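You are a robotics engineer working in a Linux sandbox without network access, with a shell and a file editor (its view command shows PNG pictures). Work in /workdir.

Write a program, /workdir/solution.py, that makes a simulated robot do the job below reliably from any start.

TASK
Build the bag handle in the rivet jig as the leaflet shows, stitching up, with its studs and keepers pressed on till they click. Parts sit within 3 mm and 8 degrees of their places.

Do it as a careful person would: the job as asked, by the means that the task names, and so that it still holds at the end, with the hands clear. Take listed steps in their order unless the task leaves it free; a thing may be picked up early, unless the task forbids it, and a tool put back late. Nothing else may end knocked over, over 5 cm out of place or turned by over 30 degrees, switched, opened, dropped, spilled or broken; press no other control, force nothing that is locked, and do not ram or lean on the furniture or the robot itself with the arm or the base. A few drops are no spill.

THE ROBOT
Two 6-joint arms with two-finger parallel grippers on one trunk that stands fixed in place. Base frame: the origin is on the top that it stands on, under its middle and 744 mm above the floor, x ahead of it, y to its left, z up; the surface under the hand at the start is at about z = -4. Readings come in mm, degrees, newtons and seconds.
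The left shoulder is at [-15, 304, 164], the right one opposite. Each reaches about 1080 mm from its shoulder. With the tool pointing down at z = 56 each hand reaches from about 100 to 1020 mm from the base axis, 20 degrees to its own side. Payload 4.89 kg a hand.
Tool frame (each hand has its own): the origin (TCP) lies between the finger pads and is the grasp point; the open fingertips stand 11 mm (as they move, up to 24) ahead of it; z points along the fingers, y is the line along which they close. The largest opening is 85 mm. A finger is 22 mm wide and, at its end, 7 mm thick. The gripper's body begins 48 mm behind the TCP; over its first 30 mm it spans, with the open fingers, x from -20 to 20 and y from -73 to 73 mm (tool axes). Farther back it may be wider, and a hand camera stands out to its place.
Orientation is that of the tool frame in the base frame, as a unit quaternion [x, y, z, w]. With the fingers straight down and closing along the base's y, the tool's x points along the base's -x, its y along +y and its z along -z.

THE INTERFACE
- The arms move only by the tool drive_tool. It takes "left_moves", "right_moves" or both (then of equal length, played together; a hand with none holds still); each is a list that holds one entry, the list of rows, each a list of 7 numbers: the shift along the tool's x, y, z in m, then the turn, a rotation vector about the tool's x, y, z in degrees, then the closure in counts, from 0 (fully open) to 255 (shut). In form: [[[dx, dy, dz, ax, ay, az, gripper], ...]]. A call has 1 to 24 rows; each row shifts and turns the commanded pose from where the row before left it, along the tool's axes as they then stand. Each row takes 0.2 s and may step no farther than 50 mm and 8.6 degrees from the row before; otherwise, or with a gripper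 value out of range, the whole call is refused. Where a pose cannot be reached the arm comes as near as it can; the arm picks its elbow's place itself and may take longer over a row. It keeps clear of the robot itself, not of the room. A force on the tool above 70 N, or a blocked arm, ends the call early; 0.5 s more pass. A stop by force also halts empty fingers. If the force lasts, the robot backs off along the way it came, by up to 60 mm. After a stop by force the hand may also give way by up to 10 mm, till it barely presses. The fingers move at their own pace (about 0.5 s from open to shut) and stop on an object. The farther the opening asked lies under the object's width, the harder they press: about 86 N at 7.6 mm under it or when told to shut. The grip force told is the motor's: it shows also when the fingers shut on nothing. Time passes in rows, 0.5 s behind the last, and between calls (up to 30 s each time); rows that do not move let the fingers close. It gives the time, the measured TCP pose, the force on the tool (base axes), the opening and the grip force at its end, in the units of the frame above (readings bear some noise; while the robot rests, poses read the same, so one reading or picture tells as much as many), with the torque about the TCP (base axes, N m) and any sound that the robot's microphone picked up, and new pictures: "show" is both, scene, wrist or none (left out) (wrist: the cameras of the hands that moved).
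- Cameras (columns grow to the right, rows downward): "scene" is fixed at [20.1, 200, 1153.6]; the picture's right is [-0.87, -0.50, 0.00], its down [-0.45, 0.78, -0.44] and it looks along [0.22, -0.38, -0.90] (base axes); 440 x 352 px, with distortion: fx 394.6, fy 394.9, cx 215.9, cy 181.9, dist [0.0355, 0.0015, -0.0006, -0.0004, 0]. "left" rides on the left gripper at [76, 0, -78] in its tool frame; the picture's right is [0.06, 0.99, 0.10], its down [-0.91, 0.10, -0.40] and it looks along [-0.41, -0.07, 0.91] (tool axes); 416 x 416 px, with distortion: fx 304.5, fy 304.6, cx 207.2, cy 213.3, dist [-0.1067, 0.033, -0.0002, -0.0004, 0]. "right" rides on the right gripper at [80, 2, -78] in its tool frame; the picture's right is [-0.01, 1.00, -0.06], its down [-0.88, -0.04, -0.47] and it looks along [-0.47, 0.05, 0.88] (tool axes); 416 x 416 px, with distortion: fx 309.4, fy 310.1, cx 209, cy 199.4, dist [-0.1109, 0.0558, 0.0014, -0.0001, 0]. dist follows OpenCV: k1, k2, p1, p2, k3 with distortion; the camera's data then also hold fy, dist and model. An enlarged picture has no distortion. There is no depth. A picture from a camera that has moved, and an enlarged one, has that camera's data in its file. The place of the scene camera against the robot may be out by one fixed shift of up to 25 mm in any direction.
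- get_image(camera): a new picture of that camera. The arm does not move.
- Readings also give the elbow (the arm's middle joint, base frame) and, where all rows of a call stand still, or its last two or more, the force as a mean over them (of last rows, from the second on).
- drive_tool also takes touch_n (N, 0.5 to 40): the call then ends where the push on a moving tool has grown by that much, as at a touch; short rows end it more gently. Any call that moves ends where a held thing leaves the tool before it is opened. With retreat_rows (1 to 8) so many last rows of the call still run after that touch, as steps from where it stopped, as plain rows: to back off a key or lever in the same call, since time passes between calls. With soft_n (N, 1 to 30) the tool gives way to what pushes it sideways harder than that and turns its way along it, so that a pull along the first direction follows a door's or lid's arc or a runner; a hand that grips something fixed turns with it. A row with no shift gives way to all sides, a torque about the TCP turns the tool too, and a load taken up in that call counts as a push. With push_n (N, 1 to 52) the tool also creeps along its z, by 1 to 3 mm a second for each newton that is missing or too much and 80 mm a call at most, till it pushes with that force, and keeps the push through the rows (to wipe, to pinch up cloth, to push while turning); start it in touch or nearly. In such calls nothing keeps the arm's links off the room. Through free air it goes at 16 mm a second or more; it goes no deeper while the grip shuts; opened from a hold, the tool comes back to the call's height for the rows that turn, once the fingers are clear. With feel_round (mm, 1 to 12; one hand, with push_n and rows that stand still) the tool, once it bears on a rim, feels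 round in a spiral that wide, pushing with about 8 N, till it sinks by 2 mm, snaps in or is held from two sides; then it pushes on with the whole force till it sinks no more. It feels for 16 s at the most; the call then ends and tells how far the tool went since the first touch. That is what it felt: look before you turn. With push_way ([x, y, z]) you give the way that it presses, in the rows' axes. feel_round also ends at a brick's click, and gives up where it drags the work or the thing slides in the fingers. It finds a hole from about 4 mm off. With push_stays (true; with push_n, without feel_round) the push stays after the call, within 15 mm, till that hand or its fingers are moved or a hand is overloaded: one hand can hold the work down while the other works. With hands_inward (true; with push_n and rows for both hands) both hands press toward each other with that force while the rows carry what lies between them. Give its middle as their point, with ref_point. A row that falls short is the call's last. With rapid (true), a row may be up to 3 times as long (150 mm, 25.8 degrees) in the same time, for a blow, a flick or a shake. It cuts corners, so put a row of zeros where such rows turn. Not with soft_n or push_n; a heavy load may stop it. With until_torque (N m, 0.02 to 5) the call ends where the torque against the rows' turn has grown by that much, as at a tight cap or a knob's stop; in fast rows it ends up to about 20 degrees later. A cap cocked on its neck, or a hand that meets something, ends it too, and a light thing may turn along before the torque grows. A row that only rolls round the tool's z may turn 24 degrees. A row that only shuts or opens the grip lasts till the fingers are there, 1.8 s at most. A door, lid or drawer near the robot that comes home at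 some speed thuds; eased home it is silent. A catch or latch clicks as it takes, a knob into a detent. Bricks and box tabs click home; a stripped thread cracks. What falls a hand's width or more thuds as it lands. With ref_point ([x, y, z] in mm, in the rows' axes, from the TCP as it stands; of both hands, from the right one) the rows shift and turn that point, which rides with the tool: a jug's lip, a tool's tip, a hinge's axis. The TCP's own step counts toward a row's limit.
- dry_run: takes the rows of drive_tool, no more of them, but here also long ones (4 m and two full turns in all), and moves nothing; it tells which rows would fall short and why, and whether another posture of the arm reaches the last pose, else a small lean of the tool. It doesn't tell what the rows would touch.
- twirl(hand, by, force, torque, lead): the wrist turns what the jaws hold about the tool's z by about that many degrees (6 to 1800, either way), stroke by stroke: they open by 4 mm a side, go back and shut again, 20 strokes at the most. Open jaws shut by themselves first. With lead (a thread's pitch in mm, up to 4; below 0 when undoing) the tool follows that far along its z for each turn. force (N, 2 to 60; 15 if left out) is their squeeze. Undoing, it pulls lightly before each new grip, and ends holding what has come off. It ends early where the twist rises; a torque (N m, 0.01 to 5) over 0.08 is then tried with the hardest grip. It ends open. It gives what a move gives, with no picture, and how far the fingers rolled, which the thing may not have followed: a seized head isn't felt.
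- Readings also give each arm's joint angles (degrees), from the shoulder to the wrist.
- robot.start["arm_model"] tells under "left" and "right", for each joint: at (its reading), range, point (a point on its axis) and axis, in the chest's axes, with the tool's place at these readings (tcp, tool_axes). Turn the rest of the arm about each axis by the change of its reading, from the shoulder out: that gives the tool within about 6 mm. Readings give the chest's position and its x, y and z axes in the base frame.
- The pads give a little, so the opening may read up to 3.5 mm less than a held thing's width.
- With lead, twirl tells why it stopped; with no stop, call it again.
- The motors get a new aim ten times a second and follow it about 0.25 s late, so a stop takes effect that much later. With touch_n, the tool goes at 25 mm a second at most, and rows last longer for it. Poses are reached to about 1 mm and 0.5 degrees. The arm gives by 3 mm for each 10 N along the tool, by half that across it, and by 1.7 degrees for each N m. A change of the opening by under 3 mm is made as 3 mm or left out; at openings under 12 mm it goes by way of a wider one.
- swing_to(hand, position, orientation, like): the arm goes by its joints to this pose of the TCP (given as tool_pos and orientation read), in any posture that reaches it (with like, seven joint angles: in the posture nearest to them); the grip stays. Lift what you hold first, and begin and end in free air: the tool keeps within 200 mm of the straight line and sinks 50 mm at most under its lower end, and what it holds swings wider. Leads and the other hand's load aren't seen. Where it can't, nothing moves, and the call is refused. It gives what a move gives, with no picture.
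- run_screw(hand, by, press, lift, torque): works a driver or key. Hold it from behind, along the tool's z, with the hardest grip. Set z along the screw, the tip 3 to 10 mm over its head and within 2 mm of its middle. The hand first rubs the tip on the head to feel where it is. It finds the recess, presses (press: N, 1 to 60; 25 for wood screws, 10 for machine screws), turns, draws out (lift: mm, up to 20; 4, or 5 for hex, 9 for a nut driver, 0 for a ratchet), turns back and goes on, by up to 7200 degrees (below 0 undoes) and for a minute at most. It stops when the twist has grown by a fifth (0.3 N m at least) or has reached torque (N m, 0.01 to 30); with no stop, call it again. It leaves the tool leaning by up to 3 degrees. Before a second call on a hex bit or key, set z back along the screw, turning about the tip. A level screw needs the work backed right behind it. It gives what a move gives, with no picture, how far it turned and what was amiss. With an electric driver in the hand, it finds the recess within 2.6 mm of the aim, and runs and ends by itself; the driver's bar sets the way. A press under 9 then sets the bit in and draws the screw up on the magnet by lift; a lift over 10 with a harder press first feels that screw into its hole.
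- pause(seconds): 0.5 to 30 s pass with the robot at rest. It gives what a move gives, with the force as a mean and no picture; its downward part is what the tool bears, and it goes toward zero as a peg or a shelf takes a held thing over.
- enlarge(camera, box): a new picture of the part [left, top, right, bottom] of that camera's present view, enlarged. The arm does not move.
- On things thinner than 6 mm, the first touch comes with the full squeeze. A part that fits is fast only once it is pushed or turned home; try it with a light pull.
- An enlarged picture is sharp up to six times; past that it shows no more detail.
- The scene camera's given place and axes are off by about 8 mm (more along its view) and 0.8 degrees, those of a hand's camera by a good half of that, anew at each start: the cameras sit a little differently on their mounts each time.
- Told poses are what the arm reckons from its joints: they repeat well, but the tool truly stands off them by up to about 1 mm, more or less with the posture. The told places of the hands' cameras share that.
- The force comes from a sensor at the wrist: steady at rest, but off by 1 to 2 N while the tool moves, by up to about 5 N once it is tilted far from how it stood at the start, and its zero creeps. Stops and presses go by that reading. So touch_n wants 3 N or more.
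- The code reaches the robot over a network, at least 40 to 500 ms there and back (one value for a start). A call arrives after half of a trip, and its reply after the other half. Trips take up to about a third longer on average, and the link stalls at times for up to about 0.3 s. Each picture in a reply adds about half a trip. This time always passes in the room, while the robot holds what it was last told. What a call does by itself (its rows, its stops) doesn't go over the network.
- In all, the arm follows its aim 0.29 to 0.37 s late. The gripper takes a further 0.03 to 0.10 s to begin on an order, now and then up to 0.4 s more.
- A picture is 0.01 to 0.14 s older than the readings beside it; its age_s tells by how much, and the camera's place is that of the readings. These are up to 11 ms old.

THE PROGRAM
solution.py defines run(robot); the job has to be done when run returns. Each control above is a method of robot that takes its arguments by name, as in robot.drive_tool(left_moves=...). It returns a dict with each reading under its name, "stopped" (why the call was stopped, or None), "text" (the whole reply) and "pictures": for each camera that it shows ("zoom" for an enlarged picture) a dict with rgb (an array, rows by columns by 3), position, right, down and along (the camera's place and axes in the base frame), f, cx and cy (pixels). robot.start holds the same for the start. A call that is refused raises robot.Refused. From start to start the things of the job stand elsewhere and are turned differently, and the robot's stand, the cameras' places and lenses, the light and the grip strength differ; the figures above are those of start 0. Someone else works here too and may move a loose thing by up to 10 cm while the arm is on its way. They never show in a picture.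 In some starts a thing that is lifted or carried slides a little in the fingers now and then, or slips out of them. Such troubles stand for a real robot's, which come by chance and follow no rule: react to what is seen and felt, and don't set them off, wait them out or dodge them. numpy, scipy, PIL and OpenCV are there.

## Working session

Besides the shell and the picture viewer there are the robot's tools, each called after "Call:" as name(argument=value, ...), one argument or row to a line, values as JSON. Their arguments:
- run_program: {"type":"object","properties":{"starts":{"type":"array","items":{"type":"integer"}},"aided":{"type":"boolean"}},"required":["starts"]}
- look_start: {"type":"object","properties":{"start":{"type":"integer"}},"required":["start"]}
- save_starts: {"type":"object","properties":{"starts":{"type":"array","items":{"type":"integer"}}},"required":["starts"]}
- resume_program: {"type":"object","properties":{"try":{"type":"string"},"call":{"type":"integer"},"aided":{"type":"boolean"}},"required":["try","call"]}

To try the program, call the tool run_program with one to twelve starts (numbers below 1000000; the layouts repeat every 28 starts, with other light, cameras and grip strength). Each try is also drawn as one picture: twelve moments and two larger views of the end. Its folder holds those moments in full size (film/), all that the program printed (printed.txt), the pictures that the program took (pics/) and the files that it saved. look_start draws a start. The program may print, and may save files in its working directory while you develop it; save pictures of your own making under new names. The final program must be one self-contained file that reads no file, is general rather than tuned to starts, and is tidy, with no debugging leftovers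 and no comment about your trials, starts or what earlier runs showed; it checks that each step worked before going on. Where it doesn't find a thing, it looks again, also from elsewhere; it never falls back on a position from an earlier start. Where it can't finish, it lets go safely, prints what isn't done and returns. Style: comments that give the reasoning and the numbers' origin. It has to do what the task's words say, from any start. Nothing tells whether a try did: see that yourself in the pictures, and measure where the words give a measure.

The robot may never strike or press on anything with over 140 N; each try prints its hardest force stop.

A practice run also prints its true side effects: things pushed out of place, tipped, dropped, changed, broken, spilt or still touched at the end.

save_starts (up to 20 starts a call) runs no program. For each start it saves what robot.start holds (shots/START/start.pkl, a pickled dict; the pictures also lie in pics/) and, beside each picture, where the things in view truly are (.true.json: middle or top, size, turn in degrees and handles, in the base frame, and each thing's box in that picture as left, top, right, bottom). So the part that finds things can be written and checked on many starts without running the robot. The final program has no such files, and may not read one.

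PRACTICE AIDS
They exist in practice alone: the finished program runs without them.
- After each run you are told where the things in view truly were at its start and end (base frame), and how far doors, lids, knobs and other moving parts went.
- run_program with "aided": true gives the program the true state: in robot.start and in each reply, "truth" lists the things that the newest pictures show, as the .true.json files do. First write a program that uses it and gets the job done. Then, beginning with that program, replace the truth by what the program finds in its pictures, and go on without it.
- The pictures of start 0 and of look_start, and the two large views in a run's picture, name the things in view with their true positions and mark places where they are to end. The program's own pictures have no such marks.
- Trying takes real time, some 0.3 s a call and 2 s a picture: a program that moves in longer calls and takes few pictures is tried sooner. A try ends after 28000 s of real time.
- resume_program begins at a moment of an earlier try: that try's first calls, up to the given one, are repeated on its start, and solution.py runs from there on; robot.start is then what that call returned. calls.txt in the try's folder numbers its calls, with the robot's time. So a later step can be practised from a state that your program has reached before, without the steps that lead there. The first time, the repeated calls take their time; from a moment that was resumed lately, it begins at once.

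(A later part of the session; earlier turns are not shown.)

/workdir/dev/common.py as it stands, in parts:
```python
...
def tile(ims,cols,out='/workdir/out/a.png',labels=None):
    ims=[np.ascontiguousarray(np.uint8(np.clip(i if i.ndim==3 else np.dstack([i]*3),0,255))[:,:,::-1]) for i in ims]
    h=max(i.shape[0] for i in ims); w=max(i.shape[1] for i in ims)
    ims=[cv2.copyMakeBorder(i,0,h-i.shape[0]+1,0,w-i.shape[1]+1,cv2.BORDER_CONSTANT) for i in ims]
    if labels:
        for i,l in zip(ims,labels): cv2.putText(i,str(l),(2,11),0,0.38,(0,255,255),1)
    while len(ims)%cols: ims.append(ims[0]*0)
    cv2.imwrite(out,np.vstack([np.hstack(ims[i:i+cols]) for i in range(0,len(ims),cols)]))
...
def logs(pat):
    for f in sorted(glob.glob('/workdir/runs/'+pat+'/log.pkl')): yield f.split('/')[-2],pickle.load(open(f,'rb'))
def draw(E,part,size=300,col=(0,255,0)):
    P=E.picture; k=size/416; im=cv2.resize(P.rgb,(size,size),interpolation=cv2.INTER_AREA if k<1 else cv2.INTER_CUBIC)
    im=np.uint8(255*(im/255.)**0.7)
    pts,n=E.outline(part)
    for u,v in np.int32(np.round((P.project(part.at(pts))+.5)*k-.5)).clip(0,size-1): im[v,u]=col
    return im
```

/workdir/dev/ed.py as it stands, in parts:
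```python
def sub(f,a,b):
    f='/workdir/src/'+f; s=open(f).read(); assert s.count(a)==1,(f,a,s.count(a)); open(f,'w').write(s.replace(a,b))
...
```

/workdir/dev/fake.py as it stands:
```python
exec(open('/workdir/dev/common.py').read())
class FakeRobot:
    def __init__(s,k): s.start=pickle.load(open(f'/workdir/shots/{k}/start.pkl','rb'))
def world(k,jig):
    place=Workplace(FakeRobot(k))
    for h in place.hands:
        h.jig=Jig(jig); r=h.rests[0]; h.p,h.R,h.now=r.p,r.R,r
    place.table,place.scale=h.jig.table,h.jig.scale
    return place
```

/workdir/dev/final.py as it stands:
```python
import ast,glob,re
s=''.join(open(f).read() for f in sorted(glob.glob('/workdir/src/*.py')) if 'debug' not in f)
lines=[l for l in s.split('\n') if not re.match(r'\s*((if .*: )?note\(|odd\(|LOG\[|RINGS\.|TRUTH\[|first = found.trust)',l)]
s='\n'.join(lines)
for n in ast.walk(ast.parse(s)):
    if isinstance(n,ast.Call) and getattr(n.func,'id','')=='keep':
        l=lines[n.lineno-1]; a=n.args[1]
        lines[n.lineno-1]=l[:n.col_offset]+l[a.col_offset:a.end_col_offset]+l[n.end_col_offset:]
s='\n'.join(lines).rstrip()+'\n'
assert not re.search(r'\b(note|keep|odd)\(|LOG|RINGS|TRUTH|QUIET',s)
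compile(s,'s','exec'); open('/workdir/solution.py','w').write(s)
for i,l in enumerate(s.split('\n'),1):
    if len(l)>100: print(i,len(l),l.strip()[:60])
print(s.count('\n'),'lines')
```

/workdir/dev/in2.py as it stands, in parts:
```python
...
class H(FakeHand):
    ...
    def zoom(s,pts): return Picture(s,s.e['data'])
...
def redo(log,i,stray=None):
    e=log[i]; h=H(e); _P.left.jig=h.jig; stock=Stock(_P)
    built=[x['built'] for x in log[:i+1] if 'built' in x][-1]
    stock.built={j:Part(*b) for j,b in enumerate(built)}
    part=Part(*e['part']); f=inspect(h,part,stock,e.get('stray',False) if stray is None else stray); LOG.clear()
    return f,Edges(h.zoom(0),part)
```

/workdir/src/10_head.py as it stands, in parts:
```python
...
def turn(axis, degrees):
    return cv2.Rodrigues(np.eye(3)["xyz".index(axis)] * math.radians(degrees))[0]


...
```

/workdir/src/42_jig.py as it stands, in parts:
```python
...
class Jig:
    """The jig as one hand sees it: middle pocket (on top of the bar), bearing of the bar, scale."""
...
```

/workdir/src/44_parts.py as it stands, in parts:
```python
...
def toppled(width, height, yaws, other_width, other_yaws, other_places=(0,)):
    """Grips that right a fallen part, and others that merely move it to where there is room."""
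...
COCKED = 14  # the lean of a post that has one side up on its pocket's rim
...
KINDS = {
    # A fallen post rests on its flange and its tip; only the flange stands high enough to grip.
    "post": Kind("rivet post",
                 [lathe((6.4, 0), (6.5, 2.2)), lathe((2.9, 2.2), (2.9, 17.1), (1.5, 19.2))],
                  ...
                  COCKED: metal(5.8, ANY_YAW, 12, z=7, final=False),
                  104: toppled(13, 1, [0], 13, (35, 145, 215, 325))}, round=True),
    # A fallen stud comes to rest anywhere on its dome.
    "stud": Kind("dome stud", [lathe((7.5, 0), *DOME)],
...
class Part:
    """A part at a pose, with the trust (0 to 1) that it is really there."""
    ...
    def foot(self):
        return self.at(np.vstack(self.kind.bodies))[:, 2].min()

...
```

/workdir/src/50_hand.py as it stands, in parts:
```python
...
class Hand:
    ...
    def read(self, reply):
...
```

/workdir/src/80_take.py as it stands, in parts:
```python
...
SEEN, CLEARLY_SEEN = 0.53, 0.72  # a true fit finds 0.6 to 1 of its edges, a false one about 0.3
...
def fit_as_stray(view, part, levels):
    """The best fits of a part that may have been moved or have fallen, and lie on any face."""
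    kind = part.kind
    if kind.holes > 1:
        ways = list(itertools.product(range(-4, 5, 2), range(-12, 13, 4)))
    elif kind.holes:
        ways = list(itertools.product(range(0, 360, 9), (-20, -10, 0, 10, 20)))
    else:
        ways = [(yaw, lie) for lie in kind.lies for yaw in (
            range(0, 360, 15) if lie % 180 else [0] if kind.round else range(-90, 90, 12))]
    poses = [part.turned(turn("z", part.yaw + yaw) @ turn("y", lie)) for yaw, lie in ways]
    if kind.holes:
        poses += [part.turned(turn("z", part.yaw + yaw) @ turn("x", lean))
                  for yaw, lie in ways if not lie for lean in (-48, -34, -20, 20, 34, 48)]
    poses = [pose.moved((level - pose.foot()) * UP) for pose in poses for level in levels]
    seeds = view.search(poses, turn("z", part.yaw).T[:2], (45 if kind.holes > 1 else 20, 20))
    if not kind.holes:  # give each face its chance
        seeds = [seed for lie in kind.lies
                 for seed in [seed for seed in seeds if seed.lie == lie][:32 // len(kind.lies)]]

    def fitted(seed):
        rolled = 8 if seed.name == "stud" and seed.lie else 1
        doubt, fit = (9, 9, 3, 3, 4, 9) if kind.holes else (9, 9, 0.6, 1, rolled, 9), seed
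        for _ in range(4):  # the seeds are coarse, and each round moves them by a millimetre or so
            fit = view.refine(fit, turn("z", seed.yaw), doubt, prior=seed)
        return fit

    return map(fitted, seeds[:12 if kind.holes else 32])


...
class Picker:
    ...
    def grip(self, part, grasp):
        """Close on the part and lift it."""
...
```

```bash
cd /workdir && cat dev/in2.py dev/common.py; cat /tmp/c3.py | head -40; cat src/48_fit.py
```

```text
exec(open('/workdir/dev/fake.py').read())
QUIET=True
class H(FakeHand):
    def __init__(s,e):
        super().__init__(e); s.e=e; s.jig=Jig(e['jig']); s.other=s; s.reply={'t':0}
    def zoom(s,pts): return Picture(s,s.e['data'])
_P=world(0,[0,0,0,0,1])
def redo(log,i,stray=None):
    e=log[i]; h=H(e); _P.left.jig=h.jig; stock=Stock(_P)
    built=[x['built'] for x in log[:i+1] if 'built' in x][-1]
    stock.built={j:Part(*b) for j,b in enumerate(built)}
    part=Part(*e['part']); f=inspect(h,part,stock,e.get('stray',False) if stray is None else stray); LOG.clear()
    return f,Edges(h.zoom(0),part)
import pickle,glob,re,json,os,sys,time
for f in sorted(glob.glob('/workdir/src/*.py')): exec(compile(open(f).read(),f,'exec'))
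np.set_printoptions(precision=2,suppress=True,linewidth=200)
class FakeHand:
    def __init__(s,e): s.p,s.R,s.opening=e['p'],e['R'],e['opening']; s.camera_error=np.array(e.get('error',np.zeros(6))); s.grey=e.get('grey'); s.name=e['hand']; s.sign=1 if s.name=='left' else -1
def pic_of(e): return Picture(FakeHand(e),e['data'])
def surveys(pat='runs/009_*'):
    for f in sorted(glob.glob('/workdir/'+pat+'/**/survey.pkl',recursive=True)):
        log,truth=pickle.load(open(f,'rb')); yield int(re.search(r'start(\d+)',f)[1]),log,truth
def tile(ims,cols,out='/workdir/out/a.png',labels=None):
    ims=[np.ascontiguousarray(np.uint8(np.clip(i if i.ndim==3 else np.dstack([i]*3),0,255))[:,:,::-1]) for i in ims]
    h=max(i.shape[0] for i in ims); w=max(i.shape[1] for i in ims)
    ims=[cv2.copyMakeBorder(i,0,h-i.shape[0]+1,0,w-i.shape[1]+1,cv2.BORDER_CONSTANT) for i in ims]
    if labels:
        for i,l in zip(ims,labels): cv2.putText(i,str(l),(2,11),0,0.38,(0,255,255),1)
    while len(ims)%cols: ims.append(ims[0]*0)
    cv2.imwrite(out,np.vstack([np.hstack(ims[i:i+cols]) for i in range(0,len(ims),cols)]))
_T={}
def truth_of(s):
    if not _T:
        def add(k,t):
            L=_T.setdefault(k%28,[])
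            if not any(o['name']==t['name'] and apart(o['centre'],t['centre'])<4 for o in L): L.append(t)
        for k in os.listdir('/workdir/shots'):
            for t in json.load(open(f'/workdir/shots/{k}/pics/000_scene.true.json'))['things']: add(int(k),t)
        for k,log,tr in surveys('runs/*'):
            for t in tr: add(k,t)
    return _T[s%28]
def logs(pat):
    for f in sorted(glob.glob('/workdir/runs/'+pat+'/log.pkl')): yield f.split('/')[-2],pickle.load(open(f,'rb'))
def draw(E,part,size=300,col=(0,255,0)):
    P=E.picture; k=size/416; im=cv2.resize(P.rgb,(size,size),interpolation=cv2.INTER_AREA if k<1 else cv2.INTER_CUBIC)
    im=np.uint8(255*(im/255.)**0.7)
    pts,n=E.outline(part)
    for u,v in np.int32(np.round((P.project(part.at(pts))+.5)*k-.5)).clip(0,size-1): im[v,u]=col
    return im
exec(open('/workdir/dev/in2.py').read())
QUIET=False
log=pickle.load(open('/workdir/runs/060_start281/log.pkl','rb')); c=[e for e in log if e['hand']=='left'][0]
def entry(n):
    d=json.load(open(f'/workdir/runs/059_start281/pics/{n}.json')); d['rgb']=cv2.imread(f'/workdir/runs/059_start281/pics/{n}.png')[...,::-1].copy()
    A=c['R'].T@np.c_[c['data']['right'],c['data']['down'],c['data']['along']]; q=c['R'].T@(c['data']['position']-c['p'])
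    R=np.c_[d['right'],d['down'],d['along']]@A.T
    return dict(c,data=d,p=np.array(d['position'])-R@q,R=R,opening=85)
_P.table=-4; _P.leaflet=leaflet_corners(np.array(re.search(r"^leaflet \[(.*?)\]",open("runs/060_start281/notes.txt").read(),re.M)[1].split(),float),-4)
def real(e):
    P=pic_of(e); P.hand=_P.left; return P
for n in ('020_left','023_left'): plate=find_plate(_P.table_view(real(entry(n)),4)); print(plate)
rough=Jig([*plate.middle[:2],18,plate.yaw%180,plate.length/PLATE[0]]); print(rough.numbers)
P=pic_of(entry('026_zoom')); S=find_pockets(P,rough,14); print([(i,px) for _,i,px in S], P.project(rough.pockets()))
if len(S)>2: e,j,m=adjust(S,rough); print(e,j.numbers,m)
else: e,j=np.zeros(6),rough
P=pic_of(dict(entry('030_zoom'),error=e)); print(P.project(j.pockets()))
print(find_pockets(P,j,14))
# ---------------------------------------------------------------------------------------------
# Fitting a part's outline to a close-up
# ---------------------------------------------------------------------------------------------
SHOWS_RIMS = 0.2  # a face that is turned to the camera less than this (cosine) shows no rims


class Edges:
    """The colour edges of a picture, for fitting a part that lies about where `part` does."""

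    def __init__(self, picture, part):
        self.picture = picture
        self.per_mm = picture.focal[0] / np.linalg.norm(part.middle() - picture.pose()[0])
        self.blur = max(0.16 * self.per_mm, 0.8)
        self.bright, self.warmth, _ = cv2.split(colours(picture.rgb, self.blur))
        rgb = cv2.GaussianBlur(np.float32(picture.rgb), (0, 0), self.blur)
        if part.name == "black":  # wipe out the stitching, which outshines the edge beside it
            brush = cv2.getStructuringElement(cv2.MORPH_ELLIPSE, (int(4 * self.per_mm) | 1,) * 2)
            rgb = cv2.morphologyEx(rgb, cv2.MORPH_OPEN, brush)
        # Relative changes of brightness, warmth and redness. Dividing by a broad mean, rather
        # than taking logarithms, leaves a blurred edge where it is.
        level = cv2.GaussianBlur(rgb, (0, 0), 6 * self.blur) + 10
        mix = np.float32([[1 / 3, 1.2, 1.2], [1 / 3, 0, -1.2], [1 / 3, -1.2, 0]])
        gx, gy = (cv2.Sobel(rgb, -1, *way) / level @ mix for way in ((1, 0), (0, 1)))
        self.tensor = np.dstack([(gx * gx).sum(2), 2 * (gx * gy).sum(2), (gy * gy).sum(2)])
        self.tensor /= np.median(self.tensor[..., ::2]) + 1e-7  # in units of the picture's grain
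        self.hidden = np.float32(picture.fingers(0.6))

    def across(self, pixels, normals, tensor=None):
        """Edge strength across the outline: `pixels` holds a row for each of its points."""
        tensor = self.picture.sample(self.tensor if tensor is None else tensor, pixels)
        x, y = normals.T
        return np.sqrt(np.einsum("ijk,ki->ij", tensor, [x * x, x * y, y * y]).clip(0))

    def inside(self, part):
        return self.picture.cover([part.at(body) for body in part.kind.bodies])

    def brassy(self, part):
        """Whether the part is of a much warmer colour than the grey or blue around it."""
        inside = self.inside(part)
        around = self.picture.cover([part.box(3)]) & ~inside
        return inside.any() and (np.percentile(self.warmth[inside], 70)
                                 > np.percentile(self.warmth[around], 30) + 0.4)

    def glinting(self, part):
        """Whether a lamp is mirrored in the part: nothing matt comes as near to white."""
        return (self.bright[self.inside(part)] > math.log(175)).any()

    def facing(self, part):
        """1 if the part's top faces the camera, -1 if its underside does."""
        toward = self.picture.pose()[0] - part.p
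        return toward @ part.R[:, 2] / np.linalg.norm(toward)

    def outline(self, part):
        """Points (part's frame) on its visible outline and rims, and their normals (picture)."""
        picture, loops, hulls = self.picture, [], []
        for body in part.kind.bodies:
            pixels = np.float32(picture.project(part.at(body)))
            order = cv2.convexHull(pixels, returnPoints=False)[:, 0]
            loops.append(evenly(body[order], int(12 * np.sqrt(np.ptp(body, axis=0).sum()))))
            hulls.append(pixels[order])
        loops += [rim for rim, side in part.kind.rims if side * self.facing(part) > SHOWS_RIMS]
        points, normals = [], []
        for index, loop in enumerate(loops):
            pixels = picture.project(part.at(loop))
            along = np.roll(pixels, 1, 0) - np.roll(pixels, -1, 0)
            free = picture.shows(part.at(loop)) & (picture.sample(self.hidden, pixels) == 0)
            for hull in (hulls[:index] + hulls[index + 1:]) if index < len(hulls) else ():
                free &= [cv2.pointPolygonTest(hull, tuple(pixel), True) < -0.1 for pixel in pixels]
            points.append(loop[free])
            normals.append((along[:, ::-1] * (1, -1) / np.hypot(*along.T)[:, None])[free])
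        return np.vstack(points), np.vstack(normals)

    def search(self, seeds, ways, reach):
        """The seeds, each shifted along two ways to where it meets most edges; the best first."""
        step = max(np.sqrt(np.prod(reach)) / 14, 0.3)
        shifts = corners(*(np.arange(-r, r + step / 2, step) for r in reach)) @ ways
        tensor = cv2.GaussianBlur(self.tensor, (0, 0), 0.4 * step * self.per_mm)
        found = []
        for seed in seeds:
            points, normals = self.outline(seed)
            if len(points) < 20:
                found.append((0, seed))
                continue
            skip = len(points) // 90 + 1
            pixels = self.picture.project(seed.at(points[::skip])[:, None] + shifts)
            strength = self.across(pixels, normals[::skip], tensor)
            scores = (strength / (strength + 8)).mean(0)
            found.append((scores.max(), seed.moved(shifts[scores.argmax()])))
        return [part for _, part in sorted(found, key=lambda pair: -pair[0])]

    def snap_to(self, part, band):
        """Outline points, their normals and the edges' pixels within `band` mm; the share found."""
        points, normals = self.outline(part)
        if len(points) < 20:
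            return points[:0], normals[:0], normals[:0], 0.0
        offsets = np.linspace(-1, 1, 41) * max(band * self.per_mm, 1.5)
        expected = self.picture.project(part.at(points))
        pixels = expected[:, None] + normals[:, None] * offsets[:, None]
        strength = self.across(pixels, normals)
        peak = strength.argmax(1)
        edges = pixels[range(len(peak)), peak]
        # An edge has to stand out of the grain, and run along the outline to within 30 degrees.
        crossing = self.across(edges[:, None], normals[:, ::-1] * (1, -1))[:, 0]
        found = (peak % 40 > 0) & (strength.max(1) > np.maximum(3.5, 1.7 * crossing))
        return points[found], normals[found], edges[found], found.mean()

    def refine(self, part, axes, doubt, prior=None):
        """The pose near `part` that fits the edges; its trust is the share of them found.

        `doubt` says how far (mm, degrees) it may lie from `prior`, along and about the axes.
        """
        def posed(x):
            spin = cv2.Rodrigues(axes @ np.radians(x[3:]))[0]
            return Part(part.name, prior.p + axes @ x[:3], spin @ prior.R, part.scale)

        def misses(x):
            pixels = self.picture.project(posed(x).at(points))
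            return ((pixels - edges) * normals).sum(1) / self.blur

        prior = prior or part
        x = np.r_[(part.p - prior.p) @ axes,
                  Rotation.from_matrix(part.R @ prior.R.T).as_rotvec(degrees=True) @ axes]
        for band in (2.5, 1.6) * (part.kind.holes > 1) + (1.0, 0.6, 0.4):
            points, normals, edges, _ = self.snap_to(posed(x), band)
            for _ in range(4):  # Gauss-Newton, in which stray edges count little
                miss = misses(x)
                slopes = np.array([(misses(x + step) - miss) / 0.01 for step in 0.01 * np.eye(6)]).T
                weighed = slopes.T * 0.5 / (1 + (2 * miss / max(band, 1) ** 2) ** 2)
                pull = np.diag(1 / np.square(doubt))
                x = x - np.linalg.solve(weighed @ slopes + pull, weighed @ miss + pull @ x)
        fitted = posed(x)
        fitted.trust = self.snap_to(fitted, 0.3)[3]
        return fitted


def evenly(loop, count):
    """So many points at even steps round a closed line."""
    loop = np.vstack([loop, loop[:1]])
    run = np.r_[0, np.linalg.norm(np.diff(loop, axis=0), axis=1).cumsum()]
    steps = np.linspace(0, run[-1], count, endpoint=False)
    return np.transpose([np.interp(steps, run, column) for column in loop.T])
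```

```bash
cd /workdir && cat > dev/post90.py <<'E'
exec(open('/workdir/dev/in2.py').read())
log=pickle.load(open('/workdir/runs/060_start276/log.pkl','rb'))
C={n:[e for e in log if e['hand']==n][-1] for n in ('left','right')}
def entry(n):
    d=json.load(open(f'/workdir/runs/059_start276/pics/{n}.json')); d['rgb']=cv2.imread(f'/workdir/runs/059_start276/pics/{n}.png')[...,::-1].copy()
    return d
P0=np.array([267,11,24.])
fs=[os.path.basename(f)[:-5] for f in sorted(glob.glob('/workdir/runs/059_start276/pics/*zoom.json'))]
ims=[];lab=[]
for n in fs:
    if int(n.split('_')[0])<520: continue
    d=entry(n); v=P0-np.array(d['position']); z=v@d['along']; u=d['cx']+d['f']*(v@d['right'])/z; w=d['cy']+d['f']*(v@d['down'])/z
    if not (0<z<260 and 60<u<356 and 60<w<356): continue
    best=None
    for hn,c in C.items():
        f0=[e for e in log if e['hand']==hn and e['tag']=='survey'][0]['data']['f']
        side=f0*416/d['f']
        if best is None or abs(side-round(side))<best[0]: best=(abs(side-round(side)),hn)
    hn=d.get('camera',best[1]); hn=hn if hn in C else best[1]; c=C[hn]
    A=c['R'].T@np.c_[c['data']['right'],c['data']['down'],c['data']['along']]; q=c['R'].T@(c['data']['position']-c['p'])
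    R=np.c_[d['right'],d['down'],d['along']]@A.T
    jig=Jig(c['jig']); part=Part('post',np.array([270.2,10.7,17.3]),turn('z',jig.yaw),jig.scale)
    e=dict(c,data=d,p=np.array(d['position'])-R@q,R=R,opening=34,built=[],part=(part.name,part.p,part.R,part.scale),stray=True)
    f,E=redo([e],0)
    print(n,hn,f.p,'yaw',round(f.yaw),'slant',round(f.slant),'foot',round(f.foot(),1),'trust',round(f.trust,2))
    ims.append(draw(E,f)); lab.append(n)
tile(ims,5,labels=lab)
E
python3 dev/post90.py
```

```text
527_zoom left [266.38  12.28  27.58] yaw -13 slant 104 foot 20.5 trust 0.57
530_zoom left [267.69  11.19  24.37] yaw -13 slant 104 foot 17.2 trust 0.6
535_zoom right [268.21  10.42  27.81] yaw -9 slant 104 foot 20.5 trust 0.41
538_zoom left [262.17   8.18  27.64] yaw -6 slant 103 foot 20.5 trust 0.74
541_zoom left [268.6   15.59  27.55] yaw -11 slant 104 foot 20.4 trust 0.56
551_zoom right [266.63  10.81  28.  ] yaw -9 slant 104 foot 20.8 trust 0.86
554_zoom left [268.85  15.55  27.62] yaw -11 slant 104 foot 20.5 trust 0.6
561_zoom right [266.63  10.68  24.5 ] yaw -5 slant 104 foot 17.2 trust 0.56
565_zoom left [266.63  16.38  24.61] yaw -12 slant 104 foot 17.5 trust 0.63
```

```bash
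cd /workdir && cat > /tmp/e.py <<'E'
exec(open('/workdir/dev/ed.py').read())
sub('44_parts.py','''    # A fallen post rests on its flange and its tip; only the flange stands high enough to grip.
''','''    # A fallen post rests on its flange and its tip, or lies level if the flange is down a step or
    # in a pocket. Only the flange stands high enough to grip.
''')
sub('44_parts.py','''                  104: toppled(13, 1, [0], 13, (35, 145, 215, 325))}, round=True),
''','''                  **dict.fromkeys((88, 104), toppled(13, 1, [0], 13, (35, 145, 215, 325)))},
                 round=True),
''')
sub('80_take.py','''        rolled = 8 if seed.name == "stud" and seed.lie else 1
''','''        rolled = 8 if seed.kind.round and seed.lie > COCKED else 1
''')
E
python3 /tmp/e.py; python3 - <<'E'
s=open('/workdir/dev/post90.py').read()
s=s.replace("hn=d.get('camera',best[1]); hn=hn if hn in C else best[1]; c=C[hn]","hn='left' if n[:3] in ('527','530') else 'right'; c=C[hn]")
open('/workdir/dev/post90.py','w').write(s)
E
python3 dev/post90.py
```

```text
527_zoom left [266.58  11.55  24.28] yaw -12 slant 96 foot 17.3 trust 0.74
530_zoom left [266.75  11.31  23.75] yaw -11 slant 95 foot 16.8 trust 0.75
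535_zoom right [267.19  11.02  23.43] yaw -10 slant 91 foot 16.6 trust 0.8
538_zoom right [267.11  10.84  24.53] yaw -7 slant 101 foot 17.5 trust 0.82
541_zoom right [267.34  10.76  23.42] yaw -10 slant 91 foot 16.6 trust 0.81
551_zoom right [267.31  11.06  23.85] yaw -10 slant 94 foot 17.0 trust 0.89
554_zoom right [267.36  10.77  23.46] yaw -10 slant 91 foot 16.7 trust 0.78
561_zoom right [268.02   9.28  27.77] yaw -1 slant 114 foot 17.8 trust 0.78
565_zoom right [267.13  11.17  23.39] yaw -10 slant 91 foot 16.6 trust 0.88
```

View /workdir/out/a.png

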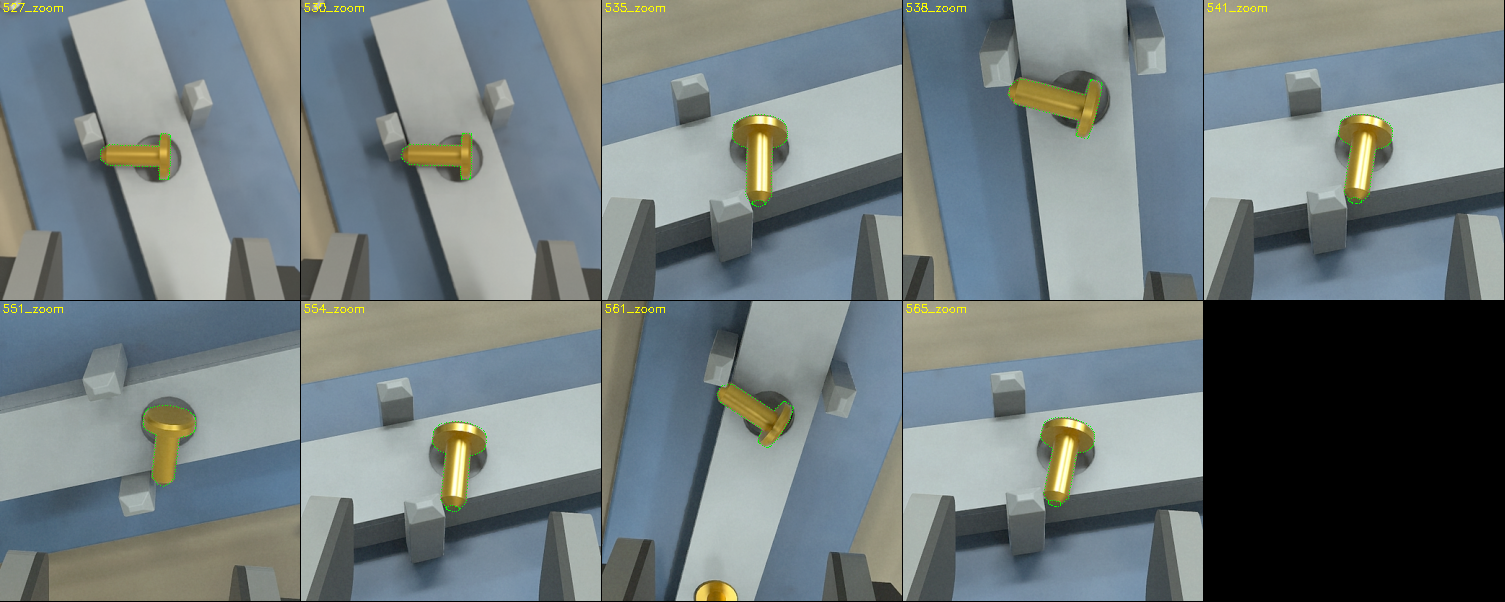

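```bash
cd /workdir && cat > /tmp/r1.py <<'E'
exec(open('/workdir/dev/in2.py').read())
n=0;ims=[];lab=[]
for run,log in list(logs('05[1-7]*'))+list(logs('06*')):
    for i,e in enumerate(log):
        if e['tag']=='hover' and e['part'][0]=='post' and 'fit' in e and 'built' in e:
            old=Part(*e['fit'])
            if not (e.get('stray') or old.trust<0.72): continue
            f,E=redo(log,i); n+=1
            diff=(old.trust>SEEN)!=(f.trust>SEEN) or f.trust>SEEN and (np.linalg.norm(f.p-old.p)>1.5 or abs(f.slant-old.slant)>6)
            if diff:
                print(run,i,'old',round(old.slant),round(old.trust,2),'new',round(f.slant),round(f.trust,2),f.p-old.p); ims.append(draw(E,f,250)); lab.append(f'{run[:3]}{run[9:]} {i}')
print(n); tile(ims[:24],6,labels=lab)
E
time python3 /tmp/r1.py
```

```text
056_start268 38 old 11 0.82 new 113 0.86 [-3.45  0.5   6.62]
056_start268 108 old 105 0.81 new 97 0.83 [ 0.01 -0.02 -0.62]
057_start10 41 old 0 0.87 new 126 0.88 [ 0.11  0.06 -0.69]
057_start10 79 old 104 0.67 new 112 0.74 [ 0.24 -0.02  0.16]
057_start10 111 old 104 0.59 new 94 0.77 [ 0.87 -1.    0.03]
057_start10 112 old 104 0.55 new 94 0.78 [ 0.5  -0.69 -0.32]
057_start16 42 old 104 0.59 new 89 0.75 [ 0.47  0.7  -4.02]
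057_start4 63 old 104 0.42 new 84 0.54 [-2.85  3.38 -0.53]
057_start5 50 old 104 0.53 new 98 0.54 [-0.05 -0.12 -0.45]
057_start5 55 old 104 0.65 new 103 0.59 [ 0.72 -2.1   0.19]
057_start9 48 old 104 0.61 new 91 0.77 [-1.15  0.03 -0.92]
057_start9 49 old 104 0.64 new 89 0.7 [-0.5   0.06 -1.02]
063_start276 2 old 104 0.78 new 95 0.9 [-0.91 -0.21 -0.78]
063_start276 3 old 104 0.56 new 91 0.8 [ 1.06 -0.11 -0.91]
142
real	4m51.807s
user	4m46.064s
sys	0m5.076s
```

View /workdir/out/a.png

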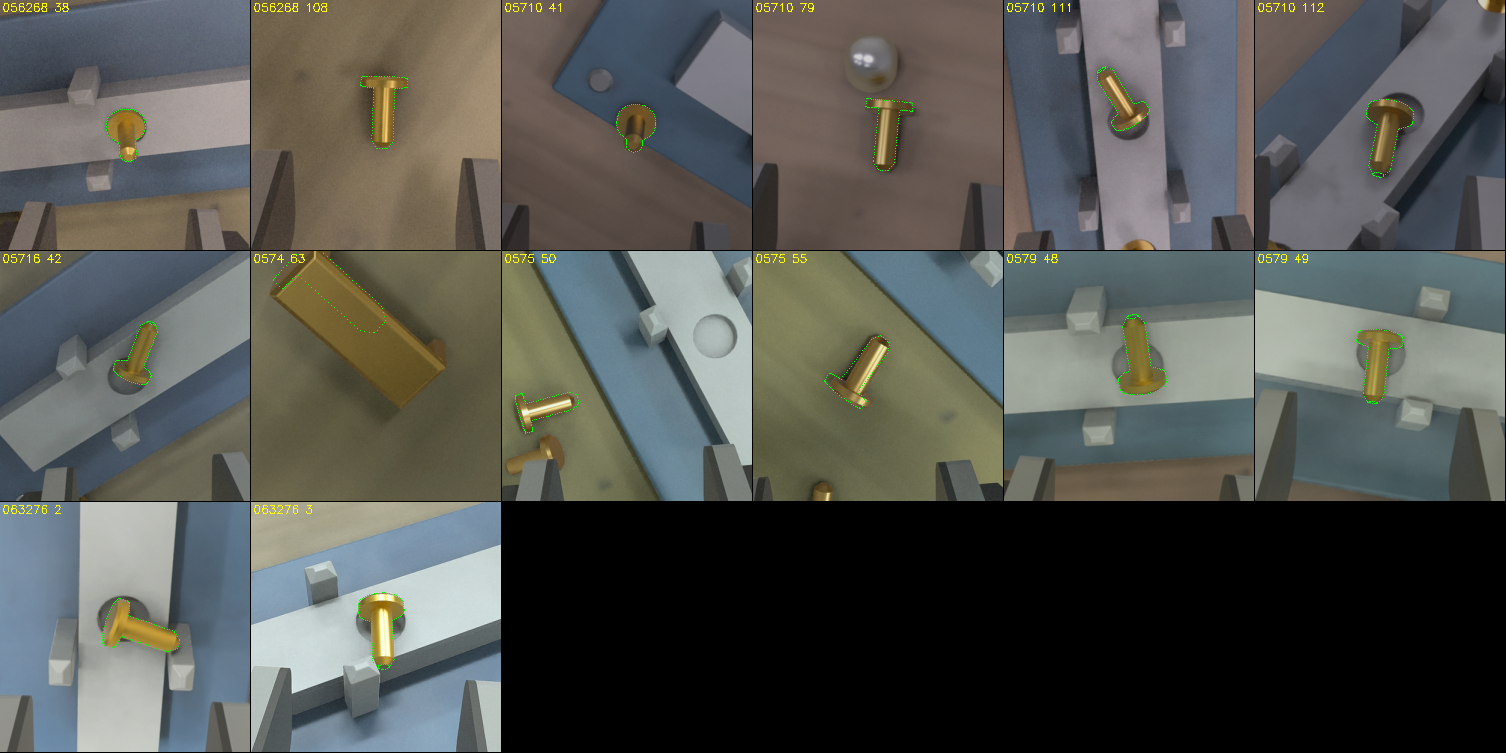

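```bash
cd /workdir && cat > /tmp/e.py <<'E'
exec(open('/workdir/dev/ed.py').read())
sub('44_parts.py','(88, 104)','(90, 104)')
sub('80_take.py','''        rolled = 8 if seed.kind.round and seed.lie > COCKED else 1
''','''        rolled = 8 if seed.name == "stud" and seed.lie else 1
''')
E
python3 /tmp/e.py; python3 dev/post90.py; time python3 /tmp/r1.py
```

```text
527_zoom left [266.55  11.44  23.91] yaw -10 slant 89 foot 17.2 trust 0.61
530_zoom left [266.47  11.34  23.75] yaw -10 slant 91 foot 17.0 trust 0.63
535_zoom right [267.26  11.01  23.55] yaw -10 slant 90 foot 16.8 trust 0.79
538_zoom right [267.18  10.97  23.78] yaw -10 slant 91 foot 17.0 trust 0.81
541_zoom right [267.38  10.74  23.5 ] yaw -10 slant 90 foot 16.7 trust 0.82
551_zoom right [266.63  10.81  28.  ] yaw -9 slant 104 foot 20.8 trust 0.86
554_zoom right [267.43  10.75  23.55] yaw -10 slant 91 foot 16.8 trust 0.79
561_zoom right [267.57  10.95  23.79] yaw -11 slant 90 foot 17.0 trust 0.68
565_zoom right [267.2   11.17  23.51] yaw -10 slant 90 foot 16.7 trust 0.86
056_start268 38 old 11 0.82 new 0 0.61 [ 0.96  0.53 -0.61]
057_start10 111 old 104 0.59 new 90 0.67 [ 0.73 -0.59 -0.81]
057_start10 112 old 104 0.55 new 90 0.72 [ 0.32 -0.62 -0.98]
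057_start16 42 old 104 0.59 new 90 0.72 [ 0.46  0.71 -3.95]
057_start16 64 old 104 0.61 new 90 0.63 [ 0.09  1.11 -0.55]
057_start9 48 old 104 0.61 new 91 0.77 [-1.14  0.03 -0.94]
063_start276 3 old 104 0.56 new 91 0.84 [ 1.13 -0.13 -0.81]
142
real	4m40.700s
user	4m37.011s
sys	0m3.340s
```

```bash
cd /workdir && cat > /tmp/e.py <<'E'
exec(open('/workdir/dev/ed.py').read())
sub('80_take.py','[:32 // len(kind.lies)]','[:40 // len(kind.lies)]')
sub('80_take.py','seeds[:12 if kind.holes else 32]','seeds[:12 if kind.holes else 40]')
E
python3 /tmp/e.py; cat > /tmp/r2.py <<'E'
exec(open('/workdir/dev/in2.py').read())
log=next(logs('056_start268'))[1]; f,E=redo(log,38); print(f.slant,f.trust)
E
python3 /tmp/r2.py; python3 dev/final.py && python3 dev/lint.py; cp solution.py dev/final_064.py
```

```text
11.987677105880035 0.7830188679245284
2359 lines
```

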